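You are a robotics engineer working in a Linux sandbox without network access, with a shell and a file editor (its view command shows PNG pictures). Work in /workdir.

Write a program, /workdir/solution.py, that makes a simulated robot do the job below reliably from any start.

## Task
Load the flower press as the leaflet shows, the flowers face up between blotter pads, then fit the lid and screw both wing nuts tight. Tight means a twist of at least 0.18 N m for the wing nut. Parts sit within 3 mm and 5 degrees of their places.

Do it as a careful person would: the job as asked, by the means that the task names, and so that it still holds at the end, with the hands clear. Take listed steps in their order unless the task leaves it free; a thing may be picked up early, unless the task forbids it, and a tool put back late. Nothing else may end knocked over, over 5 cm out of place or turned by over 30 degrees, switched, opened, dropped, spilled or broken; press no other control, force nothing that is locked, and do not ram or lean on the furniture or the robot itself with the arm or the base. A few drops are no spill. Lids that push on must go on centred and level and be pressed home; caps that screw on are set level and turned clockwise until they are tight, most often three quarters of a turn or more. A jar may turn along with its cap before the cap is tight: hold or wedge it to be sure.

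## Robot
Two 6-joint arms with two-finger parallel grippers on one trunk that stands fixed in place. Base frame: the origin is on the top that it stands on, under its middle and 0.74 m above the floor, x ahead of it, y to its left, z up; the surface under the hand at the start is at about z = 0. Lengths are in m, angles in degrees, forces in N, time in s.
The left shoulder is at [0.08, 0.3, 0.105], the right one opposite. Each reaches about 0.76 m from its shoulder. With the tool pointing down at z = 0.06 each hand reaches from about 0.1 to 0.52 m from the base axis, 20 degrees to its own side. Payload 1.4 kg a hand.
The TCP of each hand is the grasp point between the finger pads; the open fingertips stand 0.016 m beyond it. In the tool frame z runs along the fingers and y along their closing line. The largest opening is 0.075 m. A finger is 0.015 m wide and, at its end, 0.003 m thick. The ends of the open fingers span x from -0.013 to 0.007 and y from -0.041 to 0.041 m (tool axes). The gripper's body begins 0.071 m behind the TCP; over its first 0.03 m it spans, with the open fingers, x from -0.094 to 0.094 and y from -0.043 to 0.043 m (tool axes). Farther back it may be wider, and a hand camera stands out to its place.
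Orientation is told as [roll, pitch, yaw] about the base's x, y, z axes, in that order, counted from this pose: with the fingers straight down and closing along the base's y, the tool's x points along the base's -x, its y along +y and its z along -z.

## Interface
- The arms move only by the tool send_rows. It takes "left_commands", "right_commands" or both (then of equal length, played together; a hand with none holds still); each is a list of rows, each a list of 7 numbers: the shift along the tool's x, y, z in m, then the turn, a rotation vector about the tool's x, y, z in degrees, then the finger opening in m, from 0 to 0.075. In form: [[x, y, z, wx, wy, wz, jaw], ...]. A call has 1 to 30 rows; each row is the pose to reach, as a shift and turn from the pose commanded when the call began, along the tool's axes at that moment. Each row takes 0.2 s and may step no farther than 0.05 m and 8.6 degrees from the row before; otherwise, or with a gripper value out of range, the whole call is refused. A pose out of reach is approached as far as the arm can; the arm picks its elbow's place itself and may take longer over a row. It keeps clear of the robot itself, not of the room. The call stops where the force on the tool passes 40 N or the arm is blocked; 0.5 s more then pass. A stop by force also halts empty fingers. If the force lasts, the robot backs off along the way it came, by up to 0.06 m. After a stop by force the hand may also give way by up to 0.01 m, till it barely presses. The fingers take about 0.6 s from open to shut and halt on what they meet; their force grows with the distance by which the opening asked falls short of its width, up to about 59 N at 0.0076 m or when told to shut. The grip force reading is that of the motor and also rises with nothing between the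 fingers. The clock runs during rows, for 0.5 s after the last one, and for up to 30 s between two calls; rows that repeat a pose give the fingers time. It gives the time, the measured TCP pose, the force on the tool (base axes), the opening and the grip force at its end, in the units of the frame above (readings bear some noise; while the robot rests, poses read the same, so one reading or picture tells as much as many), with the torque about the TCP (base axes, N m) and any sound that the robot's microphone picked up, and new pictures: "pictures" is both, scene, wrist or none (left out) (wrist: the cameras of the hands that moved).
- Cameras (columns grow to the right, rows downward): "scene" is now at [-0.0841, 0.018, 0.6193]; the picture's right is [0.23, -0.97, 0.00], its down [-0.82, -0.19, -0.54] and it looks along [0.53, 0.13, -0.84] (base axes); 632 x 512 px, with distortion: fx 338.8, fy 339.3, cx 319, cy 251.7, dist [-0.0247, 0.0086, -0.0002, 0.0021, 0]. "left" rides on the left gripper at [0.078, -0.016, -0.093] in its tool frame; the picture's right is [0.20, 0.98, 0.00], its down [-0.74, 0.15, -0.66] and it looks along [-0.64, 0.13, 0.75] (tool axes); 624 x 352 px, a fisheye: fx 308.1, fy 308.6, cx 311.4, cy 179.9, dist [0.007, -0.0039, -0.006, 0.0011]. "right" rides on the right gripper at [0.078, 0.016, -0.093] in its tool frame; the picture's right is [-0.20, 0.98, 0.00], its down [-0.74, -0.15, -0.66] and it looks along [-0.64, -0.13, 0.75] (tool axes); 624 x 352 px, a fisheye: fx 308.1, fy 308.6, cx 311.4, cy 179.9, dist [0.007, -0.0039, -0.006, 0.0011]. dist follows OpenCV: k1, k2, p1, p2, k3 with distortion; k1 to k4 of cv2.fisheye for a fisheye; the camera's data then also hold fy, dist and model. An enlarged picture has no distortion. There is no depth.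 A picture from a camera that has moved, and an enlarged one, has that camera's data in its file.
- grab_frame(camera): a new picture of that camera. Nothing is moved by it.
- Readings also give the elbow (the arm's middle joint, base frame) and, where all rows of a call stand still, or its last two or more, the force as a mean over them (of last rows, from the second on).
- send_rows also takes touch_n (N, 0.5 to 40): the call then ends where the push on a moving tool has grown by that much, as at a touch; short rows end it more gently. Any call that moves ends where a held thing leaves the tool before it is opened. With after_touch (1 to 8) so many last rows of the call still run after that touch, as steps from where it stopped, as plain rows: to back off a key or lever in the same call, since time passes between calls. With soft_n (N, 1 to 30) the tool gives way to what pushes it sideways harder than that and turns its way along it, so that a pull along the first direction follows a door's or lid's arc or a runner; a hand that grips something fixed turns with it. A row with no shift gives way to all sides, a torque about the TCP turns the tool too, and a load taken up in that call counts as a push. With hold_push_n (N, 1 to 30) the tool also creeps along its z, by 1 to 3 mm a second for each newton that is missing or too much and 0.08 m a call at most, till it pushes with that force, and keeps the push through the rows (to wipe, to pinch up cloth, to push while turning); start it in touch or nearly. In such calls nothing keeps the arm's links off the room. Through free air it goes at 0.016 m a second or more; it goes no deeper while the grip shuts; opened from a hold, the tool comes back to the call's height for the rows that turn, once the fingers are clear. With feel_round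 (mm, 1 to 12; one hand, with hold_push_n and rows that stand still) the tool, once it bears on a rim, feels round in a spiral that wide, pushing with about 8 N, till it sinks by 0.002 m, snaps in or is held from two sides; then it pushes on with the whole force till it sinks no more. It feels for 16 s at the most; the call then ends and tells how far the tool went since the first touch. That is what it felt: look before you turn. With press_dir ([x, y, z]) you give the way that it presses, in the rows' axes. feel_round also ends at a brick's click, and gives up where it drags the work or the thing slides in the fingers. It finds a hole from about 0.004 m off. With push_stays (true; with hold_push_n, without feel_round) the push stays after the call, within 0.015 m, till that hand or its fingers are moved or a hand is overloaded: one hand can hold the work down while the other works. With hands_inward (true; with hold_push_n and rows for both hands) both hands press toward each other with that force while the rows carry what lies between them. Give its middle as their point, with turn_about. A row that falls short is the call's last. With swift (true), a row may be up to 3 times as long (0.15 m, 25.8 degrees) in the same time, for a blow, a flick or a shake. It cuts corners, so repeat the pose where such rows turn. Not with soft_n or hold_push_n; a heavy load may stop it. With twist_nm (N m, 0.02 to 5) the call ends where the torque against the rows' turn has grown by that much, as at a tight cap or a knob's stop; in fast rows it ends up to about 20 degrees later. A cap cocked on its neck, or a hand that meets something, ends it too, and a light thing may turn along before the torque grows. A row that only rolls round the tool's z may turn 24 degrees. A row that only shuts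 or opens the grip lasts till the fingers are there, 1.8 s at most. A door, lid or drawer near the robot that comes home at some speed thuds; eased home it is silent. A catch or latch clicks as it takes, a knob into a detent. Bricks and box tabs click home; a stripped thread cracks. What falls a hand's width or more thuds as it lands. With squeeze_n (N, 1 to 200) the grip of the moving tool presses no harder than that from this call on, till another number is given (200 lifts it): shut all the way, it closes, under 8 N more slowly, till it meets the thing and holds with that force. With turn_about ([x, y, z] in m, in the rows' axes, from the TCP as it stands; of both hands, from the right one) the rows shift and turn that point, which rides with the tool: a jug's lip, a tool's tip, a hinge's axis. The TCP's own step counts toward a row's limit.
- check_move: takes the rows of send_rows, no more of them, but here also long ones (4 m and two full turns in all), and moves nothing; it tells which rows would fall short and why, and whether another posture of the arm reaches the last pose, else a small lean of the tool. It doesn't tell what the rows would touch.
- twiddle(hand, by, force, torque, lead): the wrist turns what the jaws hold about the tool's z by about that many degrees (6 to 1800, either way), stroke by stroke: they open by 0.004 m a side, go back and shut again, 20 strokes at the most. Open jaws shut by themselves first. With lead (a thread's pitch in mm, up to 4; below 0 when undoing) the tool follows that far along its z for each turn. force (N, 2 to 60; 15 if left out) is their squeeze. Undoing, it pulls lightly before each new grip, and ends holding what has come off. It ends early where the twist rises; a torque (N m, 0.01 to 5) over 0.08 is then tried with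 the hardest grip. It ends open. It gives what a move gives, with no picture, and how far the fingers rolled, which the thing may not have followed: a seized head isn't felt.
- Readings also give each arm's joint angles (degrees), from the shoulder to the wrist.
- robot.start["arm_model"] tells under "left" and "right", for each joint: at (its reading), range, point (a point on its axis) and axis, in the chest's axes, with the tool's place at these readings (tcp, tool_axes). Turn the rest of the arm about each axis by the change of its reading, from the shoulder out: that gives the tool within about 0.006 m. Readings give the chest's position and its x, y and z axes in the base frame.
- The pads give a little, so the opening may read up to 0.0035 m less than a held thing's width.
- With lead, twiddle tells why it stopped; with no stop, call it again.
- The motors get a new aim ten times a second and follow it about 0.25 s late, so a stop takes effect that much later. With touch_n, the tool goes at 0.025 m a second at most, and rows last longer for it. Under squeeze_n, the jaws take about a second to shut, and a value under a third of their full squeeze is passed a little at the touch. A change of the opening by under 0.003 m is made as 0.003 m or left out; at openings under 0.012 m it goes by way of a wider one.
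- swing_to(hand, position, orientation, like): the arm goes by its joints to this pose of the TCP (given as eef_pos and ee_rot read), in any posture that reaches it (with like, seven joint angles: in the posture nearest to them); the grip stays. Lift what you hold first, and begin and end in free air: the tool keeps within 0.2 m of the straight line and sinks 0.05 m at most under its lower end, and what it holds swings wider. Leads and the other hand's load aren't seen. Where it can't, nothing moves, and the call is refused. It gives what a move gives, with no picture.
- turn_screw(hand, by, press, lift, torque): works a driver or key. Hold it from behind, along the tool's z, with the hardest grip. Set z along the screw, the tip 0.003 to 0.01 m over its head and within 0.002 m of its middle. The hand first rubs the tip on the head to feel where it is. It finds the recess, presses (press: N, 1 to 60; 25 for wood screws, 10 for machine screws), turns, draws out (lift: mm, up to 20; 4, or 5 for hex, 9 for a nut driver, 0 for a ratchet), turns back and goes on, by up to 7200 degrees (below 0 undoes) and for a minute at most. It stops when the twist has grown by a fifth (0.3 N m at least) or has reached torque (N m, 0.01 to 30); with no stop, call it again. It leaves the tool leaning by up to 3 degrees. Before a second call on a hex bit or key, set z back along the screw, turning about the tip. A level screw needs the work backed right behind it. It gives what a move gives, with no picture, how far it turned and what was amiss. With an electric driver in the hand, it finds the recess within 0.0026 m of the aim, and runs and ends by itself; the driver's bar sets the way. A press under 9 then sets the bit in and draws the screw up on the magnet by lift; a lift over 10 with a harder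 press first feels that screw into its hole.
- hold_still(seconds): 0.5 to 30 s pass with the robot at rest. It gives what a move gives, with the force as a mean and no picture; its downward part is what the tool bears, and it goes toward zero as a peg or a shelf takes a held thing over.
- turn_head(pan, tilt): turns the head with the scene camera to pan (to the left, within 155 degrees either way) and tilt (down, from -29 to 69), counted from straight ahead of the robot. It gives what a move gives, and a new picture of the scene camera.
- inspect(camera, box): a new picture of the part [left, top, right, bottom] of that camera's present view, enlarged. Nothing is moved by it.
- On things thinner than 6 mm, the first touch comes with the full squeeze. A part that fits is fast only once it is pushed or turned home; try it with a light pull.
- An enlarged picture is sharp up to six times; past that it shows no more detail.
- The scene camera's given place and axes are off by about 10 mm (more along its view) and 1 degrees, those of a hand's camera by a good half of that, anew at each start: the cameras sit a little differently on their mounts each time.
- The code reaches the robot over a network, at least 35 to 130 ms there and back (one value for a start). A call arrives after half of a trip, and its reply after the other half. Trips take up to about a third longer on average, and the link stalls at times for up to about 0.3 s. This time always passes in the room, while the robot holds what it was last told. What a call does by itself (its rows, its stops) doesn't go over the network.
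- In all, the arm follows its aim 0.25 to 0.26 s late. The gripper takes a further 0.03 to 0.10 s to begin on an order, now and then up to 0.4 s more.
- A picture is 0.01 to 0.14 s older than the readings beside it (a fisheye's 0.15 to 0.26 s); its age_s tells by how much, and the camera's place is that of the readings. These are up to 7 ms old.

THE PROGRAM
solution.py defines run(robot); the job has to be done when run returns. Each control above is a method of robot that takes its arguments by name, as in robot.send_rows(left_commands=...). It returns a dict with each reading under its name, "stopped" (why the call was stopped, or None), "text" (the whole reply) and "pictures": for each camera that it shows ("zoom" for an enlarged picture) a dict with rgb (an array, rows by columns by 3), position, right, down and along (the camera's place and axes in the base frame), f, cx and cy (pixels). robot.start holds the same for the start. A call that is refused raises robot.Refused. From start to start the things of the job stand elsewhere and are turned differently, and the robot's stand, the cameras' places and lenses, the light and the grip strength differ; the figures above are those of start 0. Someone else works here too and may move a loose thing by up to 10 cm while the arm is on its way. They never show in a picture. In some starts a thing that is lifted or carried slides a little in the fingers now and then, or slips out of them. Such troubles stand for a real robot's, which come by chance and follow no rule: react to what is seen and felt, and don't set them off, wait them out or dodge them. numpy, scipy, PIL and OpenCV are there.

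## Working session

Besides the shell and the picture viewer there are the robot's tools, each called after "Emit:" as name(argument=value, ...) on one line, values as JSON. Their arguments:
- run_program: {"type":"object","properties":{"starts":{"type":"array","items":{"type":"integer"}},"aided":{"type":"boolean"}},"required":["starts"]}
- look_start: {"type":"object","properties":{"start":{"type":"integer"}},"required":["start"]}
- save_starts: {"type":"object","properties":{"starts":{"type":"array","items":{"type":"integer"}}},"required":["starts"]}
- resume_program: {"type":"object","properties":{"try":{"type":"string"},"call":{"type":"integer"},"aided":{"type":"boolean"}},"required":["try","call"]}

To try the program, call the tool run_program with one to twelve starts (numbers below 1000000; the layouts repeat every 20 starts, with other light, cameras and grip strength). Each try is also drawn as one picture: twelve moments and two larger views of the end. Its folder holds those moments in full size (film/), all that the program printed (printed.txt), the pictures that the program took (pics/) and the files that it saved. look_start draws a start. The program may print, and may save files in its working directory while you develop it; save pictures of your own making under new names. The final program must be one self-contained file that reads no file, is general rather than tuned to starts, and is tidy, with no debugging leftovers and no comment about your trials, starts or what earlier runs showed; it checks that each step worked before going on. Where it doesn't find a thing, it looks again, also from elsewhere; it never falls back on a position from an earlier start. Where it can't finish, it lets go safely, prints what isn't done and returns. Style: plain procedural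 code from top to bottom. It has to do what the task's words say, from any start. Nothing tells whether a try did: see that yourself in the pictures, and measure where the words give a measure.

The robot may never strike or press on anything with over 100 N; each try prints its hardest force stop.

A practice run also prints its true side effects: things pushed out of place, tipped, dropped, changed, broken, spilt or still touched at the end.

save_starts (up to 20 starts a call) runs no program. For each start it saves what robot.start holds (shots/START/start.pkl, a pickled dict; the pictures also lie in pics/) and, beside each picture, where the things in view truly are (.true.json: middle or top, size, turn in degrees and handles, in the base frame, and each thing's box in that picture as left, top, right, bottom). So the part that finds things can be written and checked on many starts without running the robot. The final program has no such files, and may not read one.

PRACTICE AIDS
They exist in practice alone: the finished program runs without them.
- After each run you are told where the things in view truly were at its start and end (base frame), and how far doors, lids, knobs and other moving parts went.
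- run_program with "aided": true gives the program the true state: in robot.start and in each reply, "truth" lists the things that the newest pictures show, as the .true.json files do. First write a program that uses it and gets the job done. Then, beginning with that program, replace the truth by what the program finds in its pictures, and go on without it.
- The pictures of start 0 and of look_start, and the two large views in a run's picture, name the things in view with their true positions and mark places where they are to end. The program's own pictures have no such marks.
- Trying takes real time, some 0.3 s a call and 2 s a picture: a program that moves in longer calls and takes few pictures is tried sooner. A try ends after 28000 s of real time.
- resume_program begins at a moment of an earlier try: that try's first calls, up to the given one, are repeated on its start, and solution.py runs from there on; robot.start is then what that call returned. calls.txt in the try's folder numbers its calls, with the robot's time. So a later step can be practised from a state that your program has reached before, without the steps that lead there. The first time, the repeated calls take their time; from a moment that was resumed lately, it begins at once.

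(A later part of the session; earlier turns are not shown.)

```bash
cd /workdir; cat src/55_bench.py src/70_flowers.py
```

```text
# ---------------------------------------------------------------- what lies on the bench

def lookouts():
    """Ways to look at the bench, each more thorough than the last; they take points and give a view."""
    yield scene_view
    for arm in job.arms:
        park(arm)
    yield scene_view
    for arm, places in ((job.left, ((0.4, 0.1), (0.18, 0.05), (0.45, 0.35), (0.25, 0.45))),
                        (job.right, ((0.42, -0.1), (0.25, -0.1), (0.35, -0.3)))):
        for place in places:
            goal = leaned(arm, view_pose(arm, np.r_[place, 0], azimuth(arm, place), 10 * DEG, height=0.15), 30 * DEG)
            if goal is not None:
                travel(arm, goal, exact=True, jaw=OPEN)
                yield lambda points: hand_view(arm, points)
        park(arm)


def survey(look):
    """Brings the lists of loose flowers and nuts up to date wherever the bench can be seen."""
    centre, half = np.array([0.33, 0.06, 0.0]), (0.28, 0.42)
    view = look(box_corners(*half, 0, 0.02) + centre)
    hide(view, apply(job.press, box_corners(0.1, 0.028, 0, job.stack + FLOWER_H * bool(job.layer))))
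    for side in job.nuts_on:
        hide(view, apply(job.press, box_corners(0.02, 0.02, job.stack, job.stack + 0.03) + (side * BOLT_X, 0, 0)))
    seen = []
    for kind, count in job.wanted.items():
        found = (spots(view, "brass", centre, half, 0.015, 0.009, 0.25) if kind == "nut"
                 else spots(view, kind, centre, half, 0.013, 0.017, 0.35))
        found = [spot for spot in found if spot.p[0] < job.back[0] + 0.04 and failures_at(spot.p) < 12 * spot.score
                 and all(apart(spot.p, thing.p) > 0.026 for thing in seen if kind == "nut")]
        seen += [Bag(kind=kind, **vars(spot)) for spot in found[:count]]
    hidden = [thing for thing in job.things if all(apart(thing.p, other.p) > 0.03 for other in seen)
              and sample(view.clear, project(view, ring(0.025, 0, 8) + thing.p)[:, None]).min() < 0.5]
    job.things = seen + hidden
    keep("survey", view, things=job.things)


def forget(*things):
    job.things = [thing for thing in job.things if all(thing is not other for other in things)]


def failures_at(place, arm=None):
    return sum(apart(place, other) < 0.02 and arm in (None, name) for other, name in job.failures)


def find_thing(kind):
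    """The loose flower of this colour, or the nut, that is easiest to take."""
    def doubt(thing):
        return failures_at(thing.p) + 10 * max(0, (0.35 if kind == "nut" else 0.62) - thing.score)

    best = None
    for patience, look in enumerate(lookouts()):
        survey(look)
        best = min((thing for thing in job.things if thing.kind == kind), default=None,
                   key=lambda thing: apart(thing.p, job.left.points[0]) + 0.2 * doubt(thing))
        if best is not None and doubt(best) <= 3 * patience:
            return best
    if best is None:
        raise Trouble("no %s was found" % (kind if kind == "nut" else kind + " flower"))
    return best


def map_board():
    """Notes the places that lie well within the spread of the kit, and so on its board."""
    places = [thing.p[:2] for thing in job.things if thing.score > 0.6] + [mark.T[:2, 3] for mark in job.marks]
    places += [T[:2, 3] for T in job.slabs["pad"]]
    hull = cv2.convexHull(np.array(places, np.float32))
    grid = ground_grid(np.mean(places, 0), 0.3, 0.3, BOARD_TOP, 0.005).reshape(-1, 3)
    job.board = grid[[cv2.pointPolygonTest(hull, (float(x), float(y)), True) > 0.022 for x, y, _ in grid]]


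def slab_points(kind, z):
    length, width, _ = SLAB[kind]
    return np.array([(x, y, z) for x in np.linspace(-length, length, 19) for y in np.linspace(-width, width, 7)])


def bolt_tip(side):
    return apply(job.press, (side * BOLT_X, 0, BOLT_TOP - RESTING_TOP["base"]))


def bolt_distance(place):
    return min(apart(place, bolt_tip(side)) for side in (-1, 1))


def obstacles(ignore=None):
    """Points all over what stands on the bench."""
    points = [job.bolts, apply(job.press, np.vstack([slab_points("base", 0), slab_points("pad", job.stack)]))]
    points += [apply(T, slab_points(kind, 0)) for kind, poses in job.slabs.items() for T in poses]
    points += [apply(job.press, ring(0.017, BOLT_TOP - 0.005, 16) + (side * BOLT_X, 0, 0)) for side in job.nuts_on]
    for thing in job.things + job.layer:
        if thing is not ignore:
            radius, z = (0.016, 0.008) if thing.kind == "nut" else (FLOWER_R, 0.004)
            points += [ring(radius, z, 16) + thing.p, ring(radius / 2, z, 6) + thing.p]
    return np.vstack(points)


def hand_gap(T, jaw, points):
    """How near a hand comes to these points; what lies between the open fingers counts as clear."""
    x, y, z = apply(inverse(T), points[points[:, 2] > apply(T, HAND_CORNERS)[:, 2].min() - 0.002]).T
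    up, aside = TIP - z, np.abs(y)
    body = np.max([np.abs(x) - 0.1, aside - 0.045, z + 0.071], 0)
    roots = np.max([np.abs(x + 0.05) - 0.045, aside - jaw / 2 - 0.03, z + 0.055], 0)
    beams = np.max([np.abs(x + 0.045) - 0.05, np.abs(aside - jaw / 2 - 0.014) - 0.013, z + 0.04], 0)
    fingers = np.max([-up, x - 0.007, -0.8 * (x + 0.005 + 0.7 * up), 0.012 - aside,
                      aside - jaw / 2 - 0.003 - 0.27 * up], 0)
    return np.min([body, roots, beams, fingers], initial=1.0)


def leaflet_gap(arm, T, jaw):
    """How near a hand and its wrist come to the leaflet, which leans away behind the kit."""
    wrist = apply(T, WRIST)
    motor = wrist - 0.016 * UP + 0.11 * unit((wrist - arm.points[0]) * [1, 1, 0])
    corners = [(x, side * (jaw / 2 + 0.03), -0.055) for x in (-0.094, 0.0) for side in (-1, 1)] + [(0.1, 0, -0.075)]
    x, y, z = np.vstack([apply(T, corners), motor]).T
    return np.maximum(0.82 * (job.back[0] + 0.7 * z - x), job.back[1] - y).min()


def crowding(arm, T, jaw, points):
    """A cost that grows as a hand in this pose gets close to other things."""
    near, leaflet = hand_gap(T, jaw, points), leaflet_gap(arm, T, jaw)
    bolts = hand_gap(T, jaw, job.bolts) - 0.008 * (arm is job.right)
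    return sum(slope * max(0, room - gap_) for gap_, room, slope in
               ((near, 0.008, 100), (near, 0.002, 500), (bolts, 0.005, 500), (leaflet, 0.018, 150),
                (leaflet, 0.006, 500)))


def free_places():
    """Places on the board with what speaks against each; first those that are clear and near both hands."""
    room = cKDTree(obstacles()[:, :2]).query(job.board[:, :2])[0]
    far = np.max([np.linalg.norm(job.board[:, :2] - arm.points[0][:2], axis=1) for arm in job.arms], 0)
    press = np.maximum(np.abs(apply(inverse(job.press), job.board))[:, :2] - SLAB["base"][:2], 0)
    cost = (far + 30 * np.maximum(0, far - 0.44) + 80 * np.maximum(0, 0.04 - room)
            + 20 * np.maximum(0, 0.07 - np.linalg.norm(press, axis=1))
            + 0.2 * np.array([failures_at(place) for place in job.board]))
    for _ in range(10):
        place = job.board[cost.argmin()]
        yield place, cost.min()
        cost[np.linalg.norm(job.board - place, axis=1) < 0.02] += 100


def hand_over(place, tip_z, yaw, lean=0.0):
    """The tool's pose with the lowest corners of its fingertips at a height, round a place."""
    R = hand_axes(yaw, lean)
    grip = np.r_[place[:2], tip_z + 0.003 + 0.005 * np.sin(abs(lean))]
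    return pose(R, grip - R @ (0, 0, TIP - 0.003))


def first_in_reach(arm, options, margin=6 * DEG):
    """The cheapest of these grips that the arm can take and lift from; or None."""
    return next((grip for grip in sorted(options, key=lambda grip: grip.cost)
                 if all(reach(arm, raised(grip.T, dz), margin) is not None for dz in (0.035, 0))), None)


def easiest_grip(arm, place, tip_z, jaw, leans, ignore=None, dislike=lambda yaw: 0.0):
    """The best pose for a hand round a place, with its cost; or None."""
    points, way, options = obstacles(ignore), azimuth(arm, place), []
    for turn in np.arange(-120, 121, 5) * DEG:
        for lean in leans:
            T = hand_over(place, tip_z, way + turn, lean)
            cost = 0.1 * abs(turn) + 2 * lean + 0.8 * (lean > 0 or arm is job.right) + dislike(way + turn)
            options.append(Bag(T=T, arm=arm, cost=cost + crowding(arm, T, jaw, points)))
    return first_in_reach(arm, options)


def place_to_unload(arm, dislike=lambda yaw: 0.0):
    """A clear place for what a hand holds, from which the left hand can take it straight, and the pose there."""
    options = []
    for place, cost in free_places():
        if options and cost > min(option.cost for option in options):
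            break
        grip = easiest_grip(arm, place, BOARD_TOP + 0.003, FLOWER_JAW, [lean_of(tool(arm))], dislike=dislike)
        if grip is not None:
            again = easiest_grip(job.left, place, BOARD_TOP + 0.002, FLOWER_JAW, [0.0])
            options.append(Bag(place=place, T=grip.T, cost=cost + grip.cost + (again.cost if again else 10)))
    if not options:
        raise Mishap("there is no place to put it down")
    best = min(options, key=lambda option: option.cost)
    dbg("unload at", best.place, "cost %.1f of %d" % (best.cost, len(options)))
    return best.place, best.T


def way_is_clear(arm, way):
    """Tells whether a hand keeps its distance on the way through these poses; near the ends less will do."""
    if len(in_reach(arm, way)) < len(way):
        return False
    points, widest = obstacles(), 0.008 if arm is job.left else 0.025
    for T in (chain(arm, q)[0] for q in path_through(arm, way, 0.008)):
        room = min(widest, 0.005 + 0.3 * min(apart(T[:3, 3], end[:3, 3]) for end in (way[0], way[-1])))
        if min(hand_gap(T, arm.width, points), leaflet_gap(arm, T, arm.width),
               bolt_distance(apply(T, (0, 0, TIP))) - FLOWER_R - BOLT_R) < room:
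            return False
    return True


def carry(arm, goal):
    """Takes a small thing to a pose by the lowest way that leads clear of the press and its bolts."""
    here = tool(arm)
    z = max(here[2, 3] + 0.02, goal[2, 3], 0.062)
    side = np.sign(apply(inverse(job.press), arm.points[0])[1])
    corner, gate, middle = apply(job.press, [(0.17, 0.09 * side, 0), (-0.005, 0.075 * side, 0), (-0.005, 0, 0)])
    for via in ([], [middle], [gate, middle], [corner, gate, middle], [middle, gate]) if arm is job.left else ([],):
        way = [raised(here, z - here[2, 3])] + [pose(goal[:3, :3], np.r_[p[:2], z]) for p in [*via, goal[:3, 3]]]
        if way_is_clear(arm, way):
            dbg("low way", len(via))
            return move(arm, way + [goal], step=0.025, exact=True)
    travel(arm, goal, step=0.025, exact=True)


def lean_of(T):
    return np.arcsin(T[:3, 2] @ (np.cos(facing(T)), np.sin(facing(T)), 0))


def put_aside(arm, dislike=lambda yaw: 0.0):
    """Sets down on a clear place whatever small thing a hand still holds, and lifts the hand clear."""
    if is_shut(arm) and arm.width > 0.008:
        try:
            goal = place_to_unload(arm, dislike)[1]
            travel(arm, above(arm, goal, 0.018), step=0.025, exact=True)
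            approach(arm, goal, 0.002)
        except Mishap:
            pass
    back_off(arm)


def tip_over(arm, lean, extent):
    """Swings the hand to a far lean, low over a clear part of the board, and lets its load fall over.

    Extent is how far the load reaches below the fingertips.
    """
    points, options = obstacles(), []
    room, board = cKDTree(points[:, :2]), cKDTree(job.board[:, :2])
    height = max(0.005 - (HAND_CORNERS @ hand_axes(0, lean).T)[:, 2].min(), extent + 0.002 + TIP * np.cos(lean))
    for place in job.board[::7]:
        for yaw in np.arange(0, 360, 15) * DEG:
            T = pose(hand_axes(yaw, lean), place + height * UP)
            landing, body, wrist = apply(T, [(0, 0, 0), (0, 0, -0.11), WRIST])
            cost = 100 * max(0, 0.055 - room.query(landing[:2])[0]) + 10 * board.query(body[:2])[0]
            cost += failures_at(place)
            if cost < 4 and 0.16 < apart(wrist, arm.points[0]) < 0.45 and bolt_distance(wrist) > 0.11:
                options.append(Bag(T=T, cost=cost + crowding(arm, T, FLOWER_JAW, points)))
    for option in sorted(options, key=lambda option: option.cost):
        high = raised(option.T, job.travel_z - option.T[2, 3])
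        upright = leaned(arm, pose(hand_axes(facing(high)), high[:3, 3]), 20 * DEG)
        if (option.cost < 5 and upright is not None
                and all(reach(arm, T, 5 * DEG) is not None for T in (option.T, high))):
            dbg("tip over at", option.T[:3, 3], "yaw %.0f cost %.1f" % (facing(high) / DEG, option.cost))
            travel(arm, upright, step=0.025)
            move(arm, [high, raised(option.T, 0.02)], 0.02)
            move(arm, [raised(tool(arm), option.T[2, 3] - tool(arm)[2, 3])], 0.005)
            dbg("release", mm(gap(option.T, tool(arm))), arm.width, arm.reply[arm.name + "_contact_force"])
            set_jaw(arm, FLOWER_JAW)
            return move(arm, [high, upright], 0.02)
    raise Mishap("there is no room to turn it over")


def back_off(arm):
    """Opens the fingers a little and lifts the hand clear."""
    if is_shut(arm) or arm.jaw < arm.width - 0.001:
        set_jaw(arm, min(OPEN, max(NUT_JAW, arm.width + 0.016)))
    lift(arm)


def attempts(count, what):
    """Counts the attempts at a step, and gives the step up after the last."""
    yield from range(count)
    raise Trouble(what)


# ---------------------------------------------------------------- flowers

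LYING = (0.006, 0.006, 0.005, 20 * DEG, 20 * DEG, 1e-3)
LEVEL = (0.004, 0.004, 0.0002, 0.5 * DEG, 0.5 * DEG, 1e-3)
LAID = (0.004, 0.004, 0.0003, 10 * DEG, 10 * DEG, 1e-3)
PINCHED = (0.004, 0.004, 0.001, 8 * DEG, 8 * DEG, 1e-3)
FLOWER_MIDDLE, LOFT = np.array([0, 0, FLOWER_H / 2]), 0.0007
LEANS = np.arange(0, 31, 5) * DEG
SETTLING = np.array([0.0009, 0, 0])
SCOOP_LEAN, FLIP_LEAN, SCOOP_AHEAD = 40 * DEG, -65 * DEG, (-0.0012, 0, 0.001)


def is_scooping(T):
    return tilt(T) > (LEANS[-1] + SCOOP_LEAN) / 2


def hide_bolts(view, above_z):
    for x in (-BOLT_X, BOLT_X):
        hide(view, apply(job.press, box_corners(0.0035, 0.0035, above_z - RESTING_TOP["base"],
                                                BOLT_TOP - RESTING_TOP["base"]) + (x, 0, 0)))


def flower_view(arm, T):
    view = hand_view(arm, box_corners(0.04, 0.04, -0.008, 0.015) + T[:3, 3])
    hide_bolts(view, T[2, 3] + FLOWER_H)
    return view


def see_flower(arm, colour, T, spread):
    """Fits a loose flower near this pose in a close picture from a hand."""
    view = flower_view(arm, T)
    near = spots(view, colour, T[:3, 3], (0.022, 0.022), T[2, 3] + 0.005, 0.017, 0.3)
    fit = fit_flower(view, colour, pose(T[:3, :3], np.r_[near[0].p[:2], T[2, 3]]), spread) if near else None
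    keep("flower", view, T0=T, T=fit and fit.T, colour=colour)
    if fit:
        dbg("see", colour, "%.2f %.2f" % (fit.cover, fit.snug), fit.face_down, fit.anchored, mm(gap(fit.T, T)[:3]), mm(fit.T[:3, 3]), "tilt %.0f" % (tilt(fit.T) / DEG))
    if fit is None or fit.cover < 0.8 or fit.snug < (0.4 if fit.anchored else 0.6):
        raise Mishap("the flower is no longer where it was")
    z = min((0, BOARD_TOP, RESTING_TOP["lid"], RESTING_TOP["pad"], job.top), key=lambda z: abs(z - fit.T[2, 3]))
    if tilt(fit.T) < 8 * DEG and abs(z - fit.T[2, 3]) < 0.0035 and not is_scooping(tool(arm)):
        fit.T = fit_flower(view, colour, pose(p=np.r_[fit.T[:2, 3], z]), LEVEL).T
    return fit


def flower_in_hand(arm, colour, hold):
    """Looks how the held flower, which the fingers squash a little, sits in the hand now; None if it is gone."""
    T, across = tool(arm) @ hold, hold[1, :3]
    view = flower_view(arm, T)
    fit = fit_flower(view, colour, T, PINCHED, np.eye(3) - np.outer(across, across) * (1 - arm.width / FLOWER_R / 2))
    keep("heldflower", view, T0=T, T=fit.T, colour=colour, hold=hold, width=arm.width)
    dbg("in hand %.2f %.2f" % (fit.cover, fit.snug), fit.face_down, fit.anchored, mm(gap(fit.T, T)))
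    if fit.cover < 0.6:
        return None
    return inverse(tool(arm)) @ fit.T if fit.cover > 0.75 and fit.snug > (0.3 if fit.anchored else 0.6) else hold


def flower_grip(arm, flower, T, face_down=False):
    """The way in which a hand takes a flower: a tilted one across its slope, one face down with a far lean."""
    tilted, middle, now = tilt(T) > 8 * DEG, apply(T, FLOWER_MIDDLE), facing(tool(arm))
    close, failures = apart(tool(arm)[:3, 3], middle) < 0.04, failures_at(middle, arm.name)
    tip_z = max(0.002, middle[2] - 0.0033 - 0.0015 * (failures % 3)) if tilted else T[2, 3] + 0.002

    def dislike(yaw):
        slope = abs(T[:3, 2] @ (-np.sin(yaw), np.cos(yaw), 0)) * tilted
        return (12 * slope + 0.5 * close * abs(wrap(yaw - now)) + 0.6 * failures
                + 0.2 * min(failures, 1) * np.cos(2 * yaw + 2 * failures))

    if face_down and not tilted:
        scoop = easiest_grip(arm, middle, tip_z - 0.0007, FLOWER_JAW, [SCOOP_LEAN], flower, dislike)
        if scoop is not None and scoop.cost < 5:
            scoop.T = scoop.T @ pose(p=SCOOP_AHEAD)
            return scoop
    return easiest_grip(arm, middle, tip_z, FLOWER_JAW, LEANS, flower, dislike)


def look_at_flower(arm, flower):
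    """Takes the hand over a flower; gives the flower's fit and the pose in which to take it."""
    fit = Bag(T=pose(p=flower.p - FLOWER_MIDDLE), face_down=False)
    for looks in range(4):
        grip = flower_grip(arm, flower, fit.T, fit.face_down)
        if grip is None:
            raise Mishap("the flower lies out of reach")
        if looks == 3 or looks and np.linalg.norm(gap(grip.T, tool(arm))[3:]) < 12 * DEG:
            return fit, grip.T
        travel(arm, above(arm, grip.T, 0.03), None if apart(tool(arm)[:3, 3], flower.p) > 0.04 else 0,
               exact=True, jaw=FLOWER_JAW)
        fit = see_flower(arm, flower.kind, fit.T, LAID if flower.p[2] > job.top else LYING)
        flower.p = apply(fit.T, FLOWER_MIDDLE)


def pinch_flower(arm, T):
    """Shuts the fingers lightly on a flower, a little more on one that would not come; gives its pose in the hand."""
    opening = FLOWER_PINCH - 0.001 * int(np.clip(failures_at(T[:3, 3]) - 1, 0, 3))
    for _ in range(2):
        set_jaw(arm, opening, squeeze_n=200)
        dbg("width", arm.width, arm.reply[arm.name + "_grasp_force"])
    hold = inverse(tool(arm)) @ T
    hold[1, 3] -= apply(hold, FLOWER_MIDDLE)[1]
    return hold


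def flower_goal(hold, place, R):
    """The tool's pose, with these axes, from which the held flower drops the last bit and settles on a place."""
    rim = apply(hold, np.vstack([ring(0.017, 0), ring(0.017, FLOWER_H)]))
    lowest = (np.vstack([rim, box_corners(0.005, 0.02, 0, TIP)]) @ R.T)[:, 2].min()
    return pose(R, np.r_[(place - R @ (apply(hold, FLOWER_MIDDLE) + SETTLING))[:2], place[2] + 0.0012 - lowest])


def set_flower_down(arm, colour, hold, place, R, tolerance):
    """Carries the held flower to a place, with the hand's axes R, and lets it go there."""
    carry(arm, above(arm, flower_goal(hold, place, R), 0.018))
    seen = flower_in_hand(arm, colour, hold)
    if seen is None or apart(seen[:3, 3], hold[:3, 3]) > 0.009:
        raise Mishap("the flower has slipped")
    approach(arm, flower_goal(seen, place, R), tolerance)
    set_jaw(arm, FLOWER_JAW - 0.004)
    move(arm, [raised(tool(arm), 0.02)], 0.008)


def pass_flower(arm, colour, hold):
    """Lays the held flower flat on the board where the left hand can take it straight."""
    place, goal = place_to_unload(arm)
    set_flower_down(arm, colour, hold, place, goal[:3, :3], 0.002)
    job.things.append(Bag(kind=colour, p=place + FLOWER_MIDDLE, score=1.0))


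def fetch_flower(flower, place):
    """Brings a flower to its place on the pad, or first to where the left hand can take it straight.

    Tells whether the pad is to be looked at again.
    """
    grips = [flower_grip(arm, flower, pose(p=flower.p - FLOWER_MIDDLE)) for arm in job.arms]
    grips = grips[:1] if flower.p[2] > job.top and grips[0] else grips
    arm = min(filter(None, grips), default=Bag(arm=job.left),
              key=lambda grip: grip.cost + 0.3 * (grip.arm is job.right)).arm
    dbg("flower", flower.kind, flower.p, "%.2f" % flower.score, arm.name, [g and round(float(g.cost), 1) for g in grips], len(job.things))
    try:
        park(job.right if arm is job.left else job.left)
        fit, grip = look_at_flower(arm, flower)
        approach(arm, grip, 0.0009 if is_scooping(grip) else 0.0014, 0.014)
        hold = pinch_flower(arm, fit.T)
        if is_scooping(grip):
            job.failures.append((flower.p, arm.name))
            tip_over(arm, FLIP_LEAN, FLOWER_R)
            forget(flower)
            park(arm)
            return flower.p[2] > job.top
        forget(flower)
        if arm is job.left and tilt(hold) < 6 * DEG and tilt(grip) < 3 * DEG and not fit.face_down:
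            set_flower_down(arm, flower.kind, hold, place, hand_axes(heading(job.press)), 0.0007)
            return True
        pass_flower(arm, flower.kind, hold)
        return flower.p[2] > job.top
    except Mishap as mishap:
        dbg("MISHAP", mishap)
        job.failures.append((flower.p, arm.name))
        forget(flower)
        if is_shut(arm):
            lift(arm)
            if flower_in_hand(arm, flower.kind, hold) is None:
                set_jaw(arm, FLOWER_JAW)
        put_aside(arm)
        return True


def look_at_layer(colour, tolerance):
    """Looks at the top pad; gives the places that are still empty and the flowers that lie amiss."""
    view, top = look_at_press(), raised(job.press, job.stack)
    near = [spot.p for spot in spots(view, colour, top[:3, 3], (0.12, 0.12), top[2, 3] + 0.005, 0.017, 0.45)
            if np.all(np.abs(apply(inverse(top), spot.p)[:2]) < SLAB["pad"][:2])]
    bare = Bag(**vars(view))
    for p in near:
        hide(bare, flower_cloud() * 1.1 + p - FLOWER_MIDDLE)
    pad = fit_top(bare, "pad")
    dbg("pad %.2f" % pad.share, pad.count, mm(gap(pad.T, top)))
    if pad.share > 0.6:
        top = nudged(top, gap(pad.T, top) * (0.5, 0.5, 1, 0, 0, 0.5))
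    places = [apply(top, (k * SPOT_PITCH, 0, 0)) for k in (-1, 1, 0)]
    job.top, job.layer, strays = top[2, 3], [], []
    hide_bolts(view, job.top + FLOWER_H)
    for p in near:
        fit = fit_flower(view, colour, pose(p=np.r_[p[:2], job.top + LOFT]), LAID)
        flower = Bag(kind=colour, p=apply(fit.T, FLOWER_MIDDLE), score=1.0)
        off = min(apart(flower.p, place) for place in places)
        dbg("  laid %.2f %.2f" % (fit.cover, fit.snug), fit.face_down, fit.anchored, mm(apply(inverse(top), flower.p)[:2]), "tilt %.0f" % (tilt(fit.T) / DEG))
        if off < tolerance and tilt(fit.T) < 18 * DEG and not fit.face_down:
            job.layer.append(flower)
        elif off < 0.015 or fit.cover > 0.75 and not failures_at(flower.p) > 2:
            strays.append(flower)
    job.wanted[colour] = 3 - len(job.layer)
    return [place for place in places if all(apart(flower.p, place) > 0.01 for flower in job.layer)], strays


def add_flowers(colour):
    """Lays three flowers of a colour on the top pad, and sets right any that lie amiss."""
    changed, tolerance = True, 0.0014
    for _ in attempts(24, "the %s flowers could not all be laid" % colour):
        try:
            if changed:
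                empty, strays = look_at_layer(colour, tolerance)
            if not empty:
                return
            if strays:
                job.things += strays
                fetch_flower(strays[0], min(empty, key=lambda place: apart(place, strays[0].p)))
                forget(*strays)
                tolerance = min(tolerance + 0.00015, 0.002)
            else:
                changed = fetch_flower(find_thing(colour), empty[0])
        except Mishap as mishap:
            dbg("MISHAP outer", mishap)
            for arm in job.arms:
                back_off(arm)
```

```bash
cd /workdir; for s in 58 59; do echo == $s; sed -n '/CHECKPOINT pad51/,$p' runs/041_start$s/dbg.txt | grep -v glide | head -50 | cut -c1-200; ls runs/041_start$s/ | head -30; done; cat src/40_edges.py
```

```text
== 58
[416 1166s] CHECKPOINT pad51
[416 1166s] grip cost 0.3 [ 0.  -0.   6.5] tilt 0 yaw 90
[419 1174s] take lid 1.00 176 [ 0.42  0.66 -0.12 -0.15  0.24  0.16]
[419 1174s] grip cost 0.3 [-0.02  0.03  6.5 ] tilt 0 yaw 90
[421 1181s] width 0.0576 23.4
[423 1199s] !! call 423 send_rows stopped in row 25 (left hand): the held thing left the tool; the commanded pose is now the measured one
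[423 1199s] MISHAP stopped in row 25 (left hand): the held thing left the tool; the commanded pose is now the measured one
[428 1204s] press 0.95 54 [ 8.05 -0.37  0.05 -0.01 -0.02 -0.16]
[428 1204s] on top lid 0.09 12 [ 0.05 -1.32  0.39 -0.26  0.32  2.63]
[430 1207s] press 0.33 19 [ 1.74  0.32  0.   -0.01 -0.03  1.79]
[430 1207s] press 0.91 52 [ 4.03  0.29  0.02 -0.04 -0.11  0.19]
[432 1209s] grip cost 7.6 [10.04 -2.37  6.09] tilt 0 yaw 89
[435 1222s] take lid 0.87 150 [ 1.33  0.02 -1.95  0.35  1.28  0.15]
[435 1222s] grip cost 8.7 [10.   -2.23  6.11] tilt 0 yaw 90
[436 1241s] MISHAP the hand has met something
[441 1256s] press 0.91 53 [-0.48 -1.    0.01 -0.   -0.01 -0.1 ]
[443 1258s] grip cost 7.6 [10.06 -2.37  6.11] tilt 1 yaw 89
[446 1272s] take lid 0.87 150 [ 1.9  -0.13 -2.45  0.44  1.46  0.32]
[446 1273s] grip cost 9.2 [10.02 -2.2   6.13] tilt 0 yaw 89
[447 1292s] MISHAP the hand has met something
[452 1308s] press 0.91 53 [-0.02 -0.48  0.01 -0.01 -0.03 -0.08]
[454 1310s] grip cost 7.8 [10.05 -2.33  6.11] tilt 0 yaw 89
[457 1326s] take lid 0.88 151 [ 1.56 -0.24 -2.12  0.37  1.38  0.28]
[457 1326s] grip cost 9.2 [10.01 -2.17  6.14] tilt 0 yaw 89
[458 1346s] MISHAP the hand has met something
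[463 1363s] press 0.91 53 [-0.    0.02 -0.   -0.   -0.01 -0.04]
[465 1365s] grip cost 8.5 [10.01 -2.21  6.12] tilt 0 yaw 89
[468 1380s] take lid 0.86 149 [ 0.72 -0.25 -0.87 -0.    0.55 -0.02]
[468 1381s] grip cost 9.3 [10.01 -2.15  6.14] tilt 0 yaw 89
[469 1403s] MISHAP the hand has met something
[474 1420s] press 0.91 53 [-0.16 -0.14  0.   -0.   -0.   -0.01]
[476 1422s] grip cost 9.6 [ 9.96 -1.97  6.22] tilt 0 yaw 90
[479 1437s] take lid 0.88 151 [-0.19 -0.51 -0.19 -0.35 -1.38 -0.25]
[479 1437s] grip cost 9.6 [10.   -2.11  6.15] tilt 0 yaw 89
[480 1458s] MISHAP the hand has met something
[483 1471s] end cpu 74.645138117
calls.txt
ck_cal.pkl
ck_pad21.pkl
ck_pad36.pkl
ck_pad51.pkl
ck_pad6.pkl
ck_pink_397.pkl
ck_purple_297.pkl
ck_yellow_167.pkl
dbg.txt
film
film.png
log.pkl
pics
printed.txt
solution.py
views
== 59
[391 1095s] CHECKPOINT pad51
[391 1095s] grip cost 0.0 [0.  0.  6.5] tilt 0 yaw -90
[393 1099s] take lid 0.99 175 [ 0.19 -0.43  0.55  0.09 -0.14  0.02]
[393 1099s] grip cost 0.0 [ 0.01 -0.02  6.5 ] tilt 0 yaw -90
[396 1105s] width 0.0575 23.5
[397 1109s] !! call 397 send_rows stopped in row 10 (left hand): the held thing left the tool; the commanded pose is now the measured one
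[397 1109s] MISHAP stopped in row 10 (left hand): the held thing left the tool; the commanded pose is now the measured one
[402 1114s] press 1.00 58 [-0.8  -0.41  0.49 -0.1   0.01 -0.13]
[402 1114s] on top lid 0.10 15 [ 0.65 -2.85  1.85  0.19 -0.24 -1.64]
[404 1116s] press 1.00 58 [ 0.16 -0.24  0.11 -0.08  0.01 -0.05]
[410 1126s] grip cost 6.0 [1.61 0.01 7.01] tilt 7 yaw -89
[413 1134s] take lid 1.00 176 [ 0.23 -0.33  0.94 -0.25 -0.17 -0.02]
[413 1135s] grip cost 5.5 [ 1.58 -0.01  7.01] tilt 7 yaw -89
[417 1159s] width 0.0575 23.5
[418 1162s] !! call 418 send_rows stopped in row 5 (left hand): the held thing left the tool; the commanded pose is now the measured one
[418 1162s] MISHAP stopped in row 5 (left hand): the held thing left the tool; the commanded pose is now the measured one
[424 1170s] press 1.00 57 [-3.28  0.61  0.26 -0.06 -0.    1.4 ]
[424 1170s] on top lid 0.15 21 [-3.81 -3.11  0.42 -0.23  0.91 -0.52]
[426 1174s] press 1.00 58 [-0.02  0.43  0.1  -0.08  0.02  0.01]
[437 1192s] grip cost 5.5 [0.03 0.   6.5 ] tilt 0 yaw 92
[439 1197s] take lid 1.00 175 [-0.24 -0.74  0.44 -0.25  0.2  -0.12]
[439 1197s] grip cost 5.7 [0.   0.02 6.5 ] tilt 0 yaw 92
[442 1204s] width 0.0575 23.2
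[445 1222s] held lid 0.94 157 1 [-0.45 -0.27 -0.39 -0.08  0.18  0.04]
[451 1236s] first [ 0.05  0.09  0.25 -0.31  0.44  0.  ]
[452 1237s] held lid 0.93 156 1 [ 0.04 -0.04 -0.05 -0.03 -0.04 -0.  ]
[453 1242s] down [ 0.66 -0.61  0.19 -0.33  0.42  0.  ]
[457 1249s] press 1.00 58 [ 0.59  0.24  0.03 -0.09  0.01  0.12]
[457 1249s] on top lid 0.94 130 [-0.52  1.07  0.45 -0.07  0.21  0.17]
[457 1249s] CHECKPOINT lid63
[457 1249s] SCREW 1 90.2
[459 1251s] press 1.00 58 [-0.63 -1.14  0.43 -0.09  0.   -0.21]
[462 1259s] nut 0.96 1.00 [ 1.17  2.25  0.06  0.51  0.43 69.69] [216.17 169.25   8.06] yaw 70
[462 1259s] nut 0.97 1.00 [ 0.07  0.03  0.    0.09  0.2  -0.22] [216.24 169.29   8.  ] yaw 69
[465 1266s] nut 0.95 1.00 [ 0.35 -1.38  0.28  0.23  0.47 70.01] [217.59 168.9    8.28] yaw 70
[465 1266s] nut 0.96 1.00 [ 0.   -0.2   0.02 -0.03  0.27  0.02] [217.59 168.71   8.02] yaw 70
[465 1266s] grip left cost 0.2 lean 12
[467 1271s] width 0.0138
[470 1283s] nut 0.94 1.00 [-0.76 -0.06 -0.33  0.85 -0.2   0.5 ] [324.72  38.43 115.92] yaw -144
[470 1283s] bolt 1.00 29 [-1.22  1.19  0.  ]
[489 1336s] sunk [-0.22 -0.35 -4.4 ] aim [ 0. -0.  0.] [0.4, 0.3, 1.7]
[490 1337s]    seen 0.93 [-0.16 -0.27 -4.45]
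[491 1365s] turned True 170 z 91.5 0.0138 [-4.2, 2.4, -3.8] [-0.04, -0.05, 0.07] [325.06  35.89  94.27]
[492 1368s]    miss [  2.03   0.98   0.51   0.99   0.08 157.87] turn 68
[495 1375s] nut 0.99 1.00 [-2.65  0.77  0.39  0.37 -0.01 46.62] [323.69  37.36  91.46] yaw 47
[495 1375s]    height 91.32 est 91.07 edge 0.03
[495 1375s]    miss [3.8  1.32 1.57 0.15 0.15 0.11] turn 69
[497 1378s] nut 0.99 1.00 [-0.04 -0.23  0.39  0.35 -0.04 46.4 ] [323.65  37.13  91.47] yaw 46
[497 1378s]    height 91.27 est 91.07 edge 0.03
[497 1378s]    miss [0.51 0.41 1.47 0.24 0.19 0.28] turn 68
calls.txt
ck_cal.pkl
ck_lid63.pkl
ck_nut_511.pkl
ck_nut_566.pkl
ck_nut_611.pkl
ck_nut_661.pkl
ck_nut_672.pkl
ck_nut_683.pkl
ck_nut_694.pkl
ck_nut_707.pkl
ck_nut_722.pkl
ck_nut_760.pkl
ck_nut_775.pkl
ck_nut_788.pkl
ck_nut_809.pkl
ck_nut_826.pkl
ck_pad21.pkl
ck_pad36.pkl
ck_pad51.pkl
ck_pad6.pkl
ck_pink_372.pkl
ck_purple_287.pkl
ck_yellow_183.pkl
dbg.txt
film
film.png
log.pkl
pics
printed.txt
# ---------------------------------------------------------------- fitting known shapes to pictures

# An edge point holds: place, direction along the edge, direction across it, rounding and its look.
PALE_ENDS, DARK_LINE, RED_ENDS, LIGHT_ENDS = range(4)
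SEARCH = (14, 10, 6, 4, 2.5, 2)
WIDE_SEARCH = (24, 16, 10, 6, 4, 2.5, 2)


def straight(a, b, across, look, step=0.005, rounding=0.0):
    a, b = np.array(a, float), np.array(b, float)
    count = max(2, round(np.linalg.norm(b - a) / step))
    return np.array([[*a + (b - a) * (k + 0.5) / count, *unit(b - a), *across, rounding, look]
                     for k in range(count)])


def oval(centre, rx, ry, count, look, inward=False, yaw=0.0):
    angle = (np.arange(count) + 0.5) * 2 * np.pi / count
    cos, sin, zero = np.cos(angle), np.sin(angle), np.zeros(count)
    R = spin(yaw * UP).T
    return np.c_[np.c_[rx * cos, ry * sin, zero] @ R + centre, unit(np.c_[-rx * sin, ry * cos, zero]) @ R,
                 unit(np.c_[ry * cos, rx * sin, zero]) @ R * (-1 if inward else 1), zero, zero + look]


def placed(T, edges):
    R = T[:3, :3].T
    return np.c_[apply(T, edges[:, :3]), edges[:, 3:6] @ R, edges[:, 6:9] @ R, edges[:, 9:]]


def slab_edges(kind, camera, bolts_from=0.0, holes=True):
    """The edges of a slab, from the middle of its top, as a camera at this place sees them."""
    length, width, thick = SLAB[kind]
    inset, bevel = (0.0002, 0.0) if kind == "pad" else (0.0016, 0.0015)
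    parts = []
    for out, far, along, half in (((1, 0, 0), length, (0, 1, 0), width), ((0, 1, 0), width, (1, 0, 0), length)):
        for sign in (-1, 1):
            out_, along_ = sign * np.array(out, float), (half - 0.005) * np.array(along, float)
            near = kind != "pad" and camera @ out_ > far
            middle = (far - inset) * out_ - (thick - bevel if near else bevel) * UP
            parts.append(straight(middle - along_, middle + along_, out_, PALE_ENDS if kind == "pad" else RED_ENDS,
                                  0.006 if half > 0.05 else 0.003, bevel))
    if kind == "pad":
        parts += [oval((k * SPOT_PITCH, 0, 0), SPOT_R, SPOT_R, 28, DARK_LINE) for k in (-1, 0, 1)]
    if kind != "base" and holes:
        parts += [oval((k * BOLT_X, 0, -0.7 * bevel), HOLE_R, HOLE_R, 10, LIGHT_ENDS, True) for k in (-1, 1)]
    if kind == "lid":
        for x, size in ((-0.04, 0.008), (0.0, 0.012), (0.04, 0.008)):
            for yaw in np.arange(8) * 45 * DEG:
                centre = (x + size * np.cos(yaw), size * np.sin(yaw), 0)
                parts.append(oval(centre, 0.5 * size, 0.24 * size, 4, LIGHT_ENDS, True, yaw))
    if kind == "base":
        for x in (-BOLT_X, BOLT_X):
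            across = unit(np.cross(UP, camera - (x, 0, 0)))
            top = BOLT_TOP - RESTING_TOP["base"] - 0.002
            parts += [straight((x, 0, min(bolts_from + 0.003, top - 0.005)), (x, 0, top), side * across,
                               RED_ENDS, 0.005, -0.9 * BOLT_R) for side in (-1, 1)]
    return np.vstack(parts)


def outline_points(view, edges):
    """Where edges lie as seen from the camera: a rounded edge shows at its silhouette."""
    side = unit(np.cross(edges[:, 3:6], edges[:, :3] - view.T[:3, 3]))
    side *= np.sign((side * edges[:, 6:9]).sum(1))[:, None]
    return edges[:, :3] + edges[:, 9:10] * side, side


def find_edges(view, edges, search):
    """For each edge point, the pixel nearby at which the picture shows such an edge."""
    points, side = outline_points(view, edges)
    pixel = project(view, points)
    along = unit(project(view, points + 1e-4 * edges[:, 3:6]) - pixel)
    normal = along[:, ::-1] * [-1, 1]
    normal *= np.sign(((project(view, points + 1e-4 * side) - pixel) * normal).sum(1))[:, None]
    offsets = np.arange(-search - 4, search + 4.1, 0.5)
    grid = (pixel[:, None, None] + offsets[None, :, None, None] * normal[:, None, None]
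            + np.array([-1.2, 0, 1.2])[None, None, :, None] * along[:, None, None])
    look = edges[:, 10].astype(int)
    profile = np.choose(look[:, None], [sample(channel, grid, 1.0).mean(2)
                                        for channel in (view.rgb[..., 2], view.light, view.red, view.light)])
    brightness = np.where(look[:, None] == RED_ENDS, 1.0, gaussian_filter1d(profile, 4, axis=1))
    response = np.where(look[:, None] == DARK_LINE, gaussian_filter1d(profile, 2.0, axis=1, order=2, truncate=6),
                        -gaussian_filter1d(profile, 2.0, axis=1, order=1))
    strength = response / brightness / np.array([0.015, 0.002, 0.008, 0.015])[look][:, None]
    peak = (response > np.roll(response, 1, 1)) & (response >= np.roll(response, -1, 1)) & (np.abs(offsets) <= search)
    score = np.where(peak & (strength > 1), np.minimum(strength, 3 + 0.1 * strength), 0)
    score *= np.exp(-0.5 * (offsets / search) ** 2)
    rows, best = np.arange(len(edges)), score.argmax(1).clip(1, len(offsets) - 2)
    before, top, after = (response[rows, best + k] for k in (-1, 0, 1))
    shift = offsets[best] + 0.25 * np.clip((before - after) / np.minimum(before - 2 * top + after, -1e-9), -1, 1)
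    found = pixel + shift[:, None] * normal
    visible = sample(view.clear, pixel[:, None])[:, 0] > 0.99
    usable = visible & (score[rows, best] > 0) & (sample(view.clear, found[:, None])[:, 0] > 0.99)
    return points, found, normal, usable, visible


def fit_shape(view, T, edges, spread, searches):
    """Fits a shape's pose to the picture. Spread is how far the first guess may be off, as a twist."""
    guess, prior = T, np.diag(1 / np.asarray(spread, float) ** 2)
    for search in searches:
        points, found, normal, usable, visible = find_edges(view, placed(T, edges), search)
        if usable.sum() < 12:
            return Bag(T=guess, share=0.0, count=0, information=prior * 0)
        local = apply(inverse(T), points[usable])
        found, normal, scale = found[usable], normal[usable], max(0.5, search / 4)
        for _ in range(4):
            points = apply(T, local)
            pixel = project(view, points)
            miss = ((found - pixel) * normal).sum(1)
            slope = np.stack([((project(view, points + 1e-5 * axis) - pixel) * normal).sum(1) / 1e-5
                              for axis in np.eye(3)], 1)
            J = np.c_[slope, np.cross(points - T[:3, 3], slope)]
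            weight = 1 / (1 + (miss / scale) ** 2) / (2 * scale) ** 2
            information = J.T @ (weight[:, None] * J)
            T = nudged(T, np.linalg.solve(information + prior, J.T @ (weight * miss) + prior @ gap(guess, T)))
    count = int((np.abs(miss) < 1.0).sum())
    return Bag(T=T, share=count / visible.sum(), count=count, information=information)


def fit_slab(view, kind, T, spread, searches=SEARCH, **options):
    edges = slab_edges(kind, apply(inverse(T), view.T[:3, 3]), **options)
    return fit_shape(view, T, edges, spread, searches)


def search_slab(view, kind, T, spread, **options):
    """Fits a slab whose pose is only roughly known, from several first guesses if need be."""
    fits = [fit_slab(view, kind, T, spread, WIDE_SEARCH, **options)]
    for along, across, turn in ((0, 5, 4), (0, -5, -4), (0, 5, -4), (0, -5, 4), (8, 0, 0), (-8, 0, 0),
                                (0, 11, 0), (0, -11, 0)):
        if fits[-1].share > 0.8:
            break
        fits.append(fit_slab(view, kind, T @ level(along / 1000, across / 1000, 0, turn * DEG), spread, **options))
    return max(fits, key=lambda fit: fit.share)


def slab_candidates(view, kind, centre, half_x, half_y, z, count, yaws=np.arange(0, 180, 4) * DEG):
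    """The poses at which a slab's colour and size fit the picture best."""
    cell = 0.003
    length, width, thick = SLAB[kind]
    grid = ground_grid(centre, half_x + 0.12, half_y + 0.12, z - (0 if kind == "pad" else thick / 2), cell)
    pixels = project(view, grid)
    evidence = (2 * sample(likeness(view, kind), pixels) - 1) * sample(view.clear, pixels)
    offsets = ground_grid((0, 0), 0.126, 0.126, 0, cell)
    scores = []
    for yaw in yaws:
        local = np.abs(offsets @ spin(yaw * UP))
        beyond = np.maximum(local[..., 0] - length, local[..., 1] - width - (0 if kind == "pad" else 0.004))
        inside, rim, ring = beyond < 0, (beyond < 0) & (beyond > -0.01), (beyond > 0) & (beyond < 0.01)
        kernel = 0.25 * inside / inside.sum() + 0.25 * rim / rim.sum() - 0.5 * ring / ring.sum()
        scores.append(cv2.filter2D(evidence, -1, kernel.astype(np.float32), borderType=cv2.BORDER_CONSTANT))
    best, turn = np.max(scores, 0), np.argmax(scores, 0)
    best[(np.abs(grid[..., :2] - centre[:2]) > (half_x, half_y)).any(-1)] = -1
    poses = []
    while len(poses) < count and best.max() > 0.15:
        at = np.unravel_index(best.argmax(), best.shape)
        poses.append(level(*grid[at][:2], z, yaws[turn[at]]))
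        best[np.linalg.norm(grid - grid[at], axis=-1) < 0.045] = -1
    return poses
```

```bash
cd /workdir; cat tmp/rv.py; sed -n '/^def find_slabs/,/^$/p' src/*.py; grep -n "^LOOSE" -A3 src/*.py; ls runs/041_start58/views | tail -30; ls runs/041_start59/views | sed -n '/^039/,/^046/p'
```

```text
import sys; sys.path.insert(0,"/workdir")
from devrun import *
run=sys.argv[1]; ims=[]
for c in sys.argv[2:]:
    g=sorted(glob.glob('runs/%s/views/%04d_*.pkl'%(run,int(c))))[0]
    v,kw=getview(g); im=canvas(v,mask=False); s=400/max(im.shape[:2]); im=cv2.resize(im,None,fx=s,fy=s,interpolation=cv2.INTER_AREA)
    im=np.clip(im*1.25,0,255).astype(np.uint8); cv2.putText(im,c,(5,20),0,.6,(255,255,255),2); ims.append(im)
wr('tmp/a.png',tile(ims,4))
def find_slabs(look, kind, count, avoid=(), top=None, least=0.6):
    """Looks for slabs of a kind that lie on the bench, or at about the height top."""
    wide = look(box_corners(BENCH_HALF[0] + 0.05, BENCH_HALF[1] + 0.05, 0, 0.02) + BENCH)
    found = []

src/50_calib.py:3:LOOSE = (0.012, 0.012, 0.012, 5 * DEG, 5 * DEG, 5 * DEG)
src/50_calib.py-4-BENCH, BENCH_HALF = np.array([0.35, 0.15, 0.0]), (0.27, 0.50)
src/50_calib.py-5-
src/50_calib.py-6-
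0366_080_survey.pkl
0370_081_flower.pkl
0372_082_flower.pkl
0378_083_heldflower.pkl
0382_084_survey.pkl
0385_085_flower.pkl
0392_086_heldflower.pkl
0397_087_press.pkl
0399_088_take_pad.pkl
0403_089_held_pad.pkl
0411_090_held_pad.pkl
0416_091_press.pkl
0419_092_take_lid.pkl
0424_093_scene_mishap.pkl
0428_094_press.pkl
0430_095_press.pkl
0435_096_take_lid.pkl
0437_097_scene_mishap.pkl
0441_098_press.pkl
0446_099_take_lid.pkl
0448_100_scene_mishap.pkl
0452_101_press.pkl
0457_102_take_lid.pkl
0459_103_scene_mishap.pkl
0463_104_press.pkl
0468_105_take_lid.pkl
0470_106_scene_mishap.pkl
0474_107_press.pkl
0479_108_take_lid.pkl
0481_109_scene_mishap.pkl
0391_085_press.pkl
0393_086_take_lid.pkl
0398_087_scene_mishap.pkl
0402_088_press.pkl
0404_089_press.pkl
0413_090_take_lid.pkl
0419_091_scene_mishap.pkl
0424_092_press.pkl
0426_093_press.pkl
0439_094_take_lid.pkl
0445_095_held_lid.pkl
0452_096_held_lid.pkl
0457_097_press.pkl
0459_098_press.pkl
0460_099_survey.pkl
```

```bash
cd /workdir; python3 tmp/rv.py 041_start58 419 424 428 430 435 437 441 481; cp tmp/a.png tmp/b.png; python3 tmp/rv.py 041_start59 393 398 402 413 419 424 439 457; grep -n "^def find_slabs" -A22 src/50_calib.py
```

```text
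18:def find_slabs(look, kind, count, avoid=(), top=None, least=0.6):
19-    """Looks for slabs of a kind that lie on the bench, or at about the height top."""
20-    wide = look(box_corners(BENCH_HALF[0] + 0.05, BENCH_HALF[1] + 0.05, 0, 0.02) + BENCH)
21-    found = []
22-
23-    def new(T):
24-        return not any(np.all(np.abs(apply(inverse(other), T[:3, 3])[:2]) < (0.08, 0.02))
25-                       for other in [*avoid, *(fit.T for fit in found)])
26-
27-    for guess in slab_candidates(wide, kind, BENCH, *BENCH_HALF, top or RESTING_TOP[kind], count + 5):
28-        if len(found) < count and new(guess) and guess[0, 3] < job.back[0]:
29-            view = look(apply(guess, box_corners(0.125, 0.06, -0.02, 0.08)))
30-            fit = search_slab(view, kind, guess, LOOSE)
31-            if fit.share > least and fit.count > 60 and new(fit.T):
32-                found.append(fit)
33-    return found
34-
35-
36-def first_survey():
37-    """Finds base, lid and pads; what the scene camera saw of them goes into the calibration."""
38-    job.scene_tint = None
39-    middle = ground_grid((0.33, 0.03), 0.15, 0.2, BOARD_TOP, 0.006)
40-    job.scene_tint = board_tint(scene_view(middle.reshape(-1, 3)), middle)
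```

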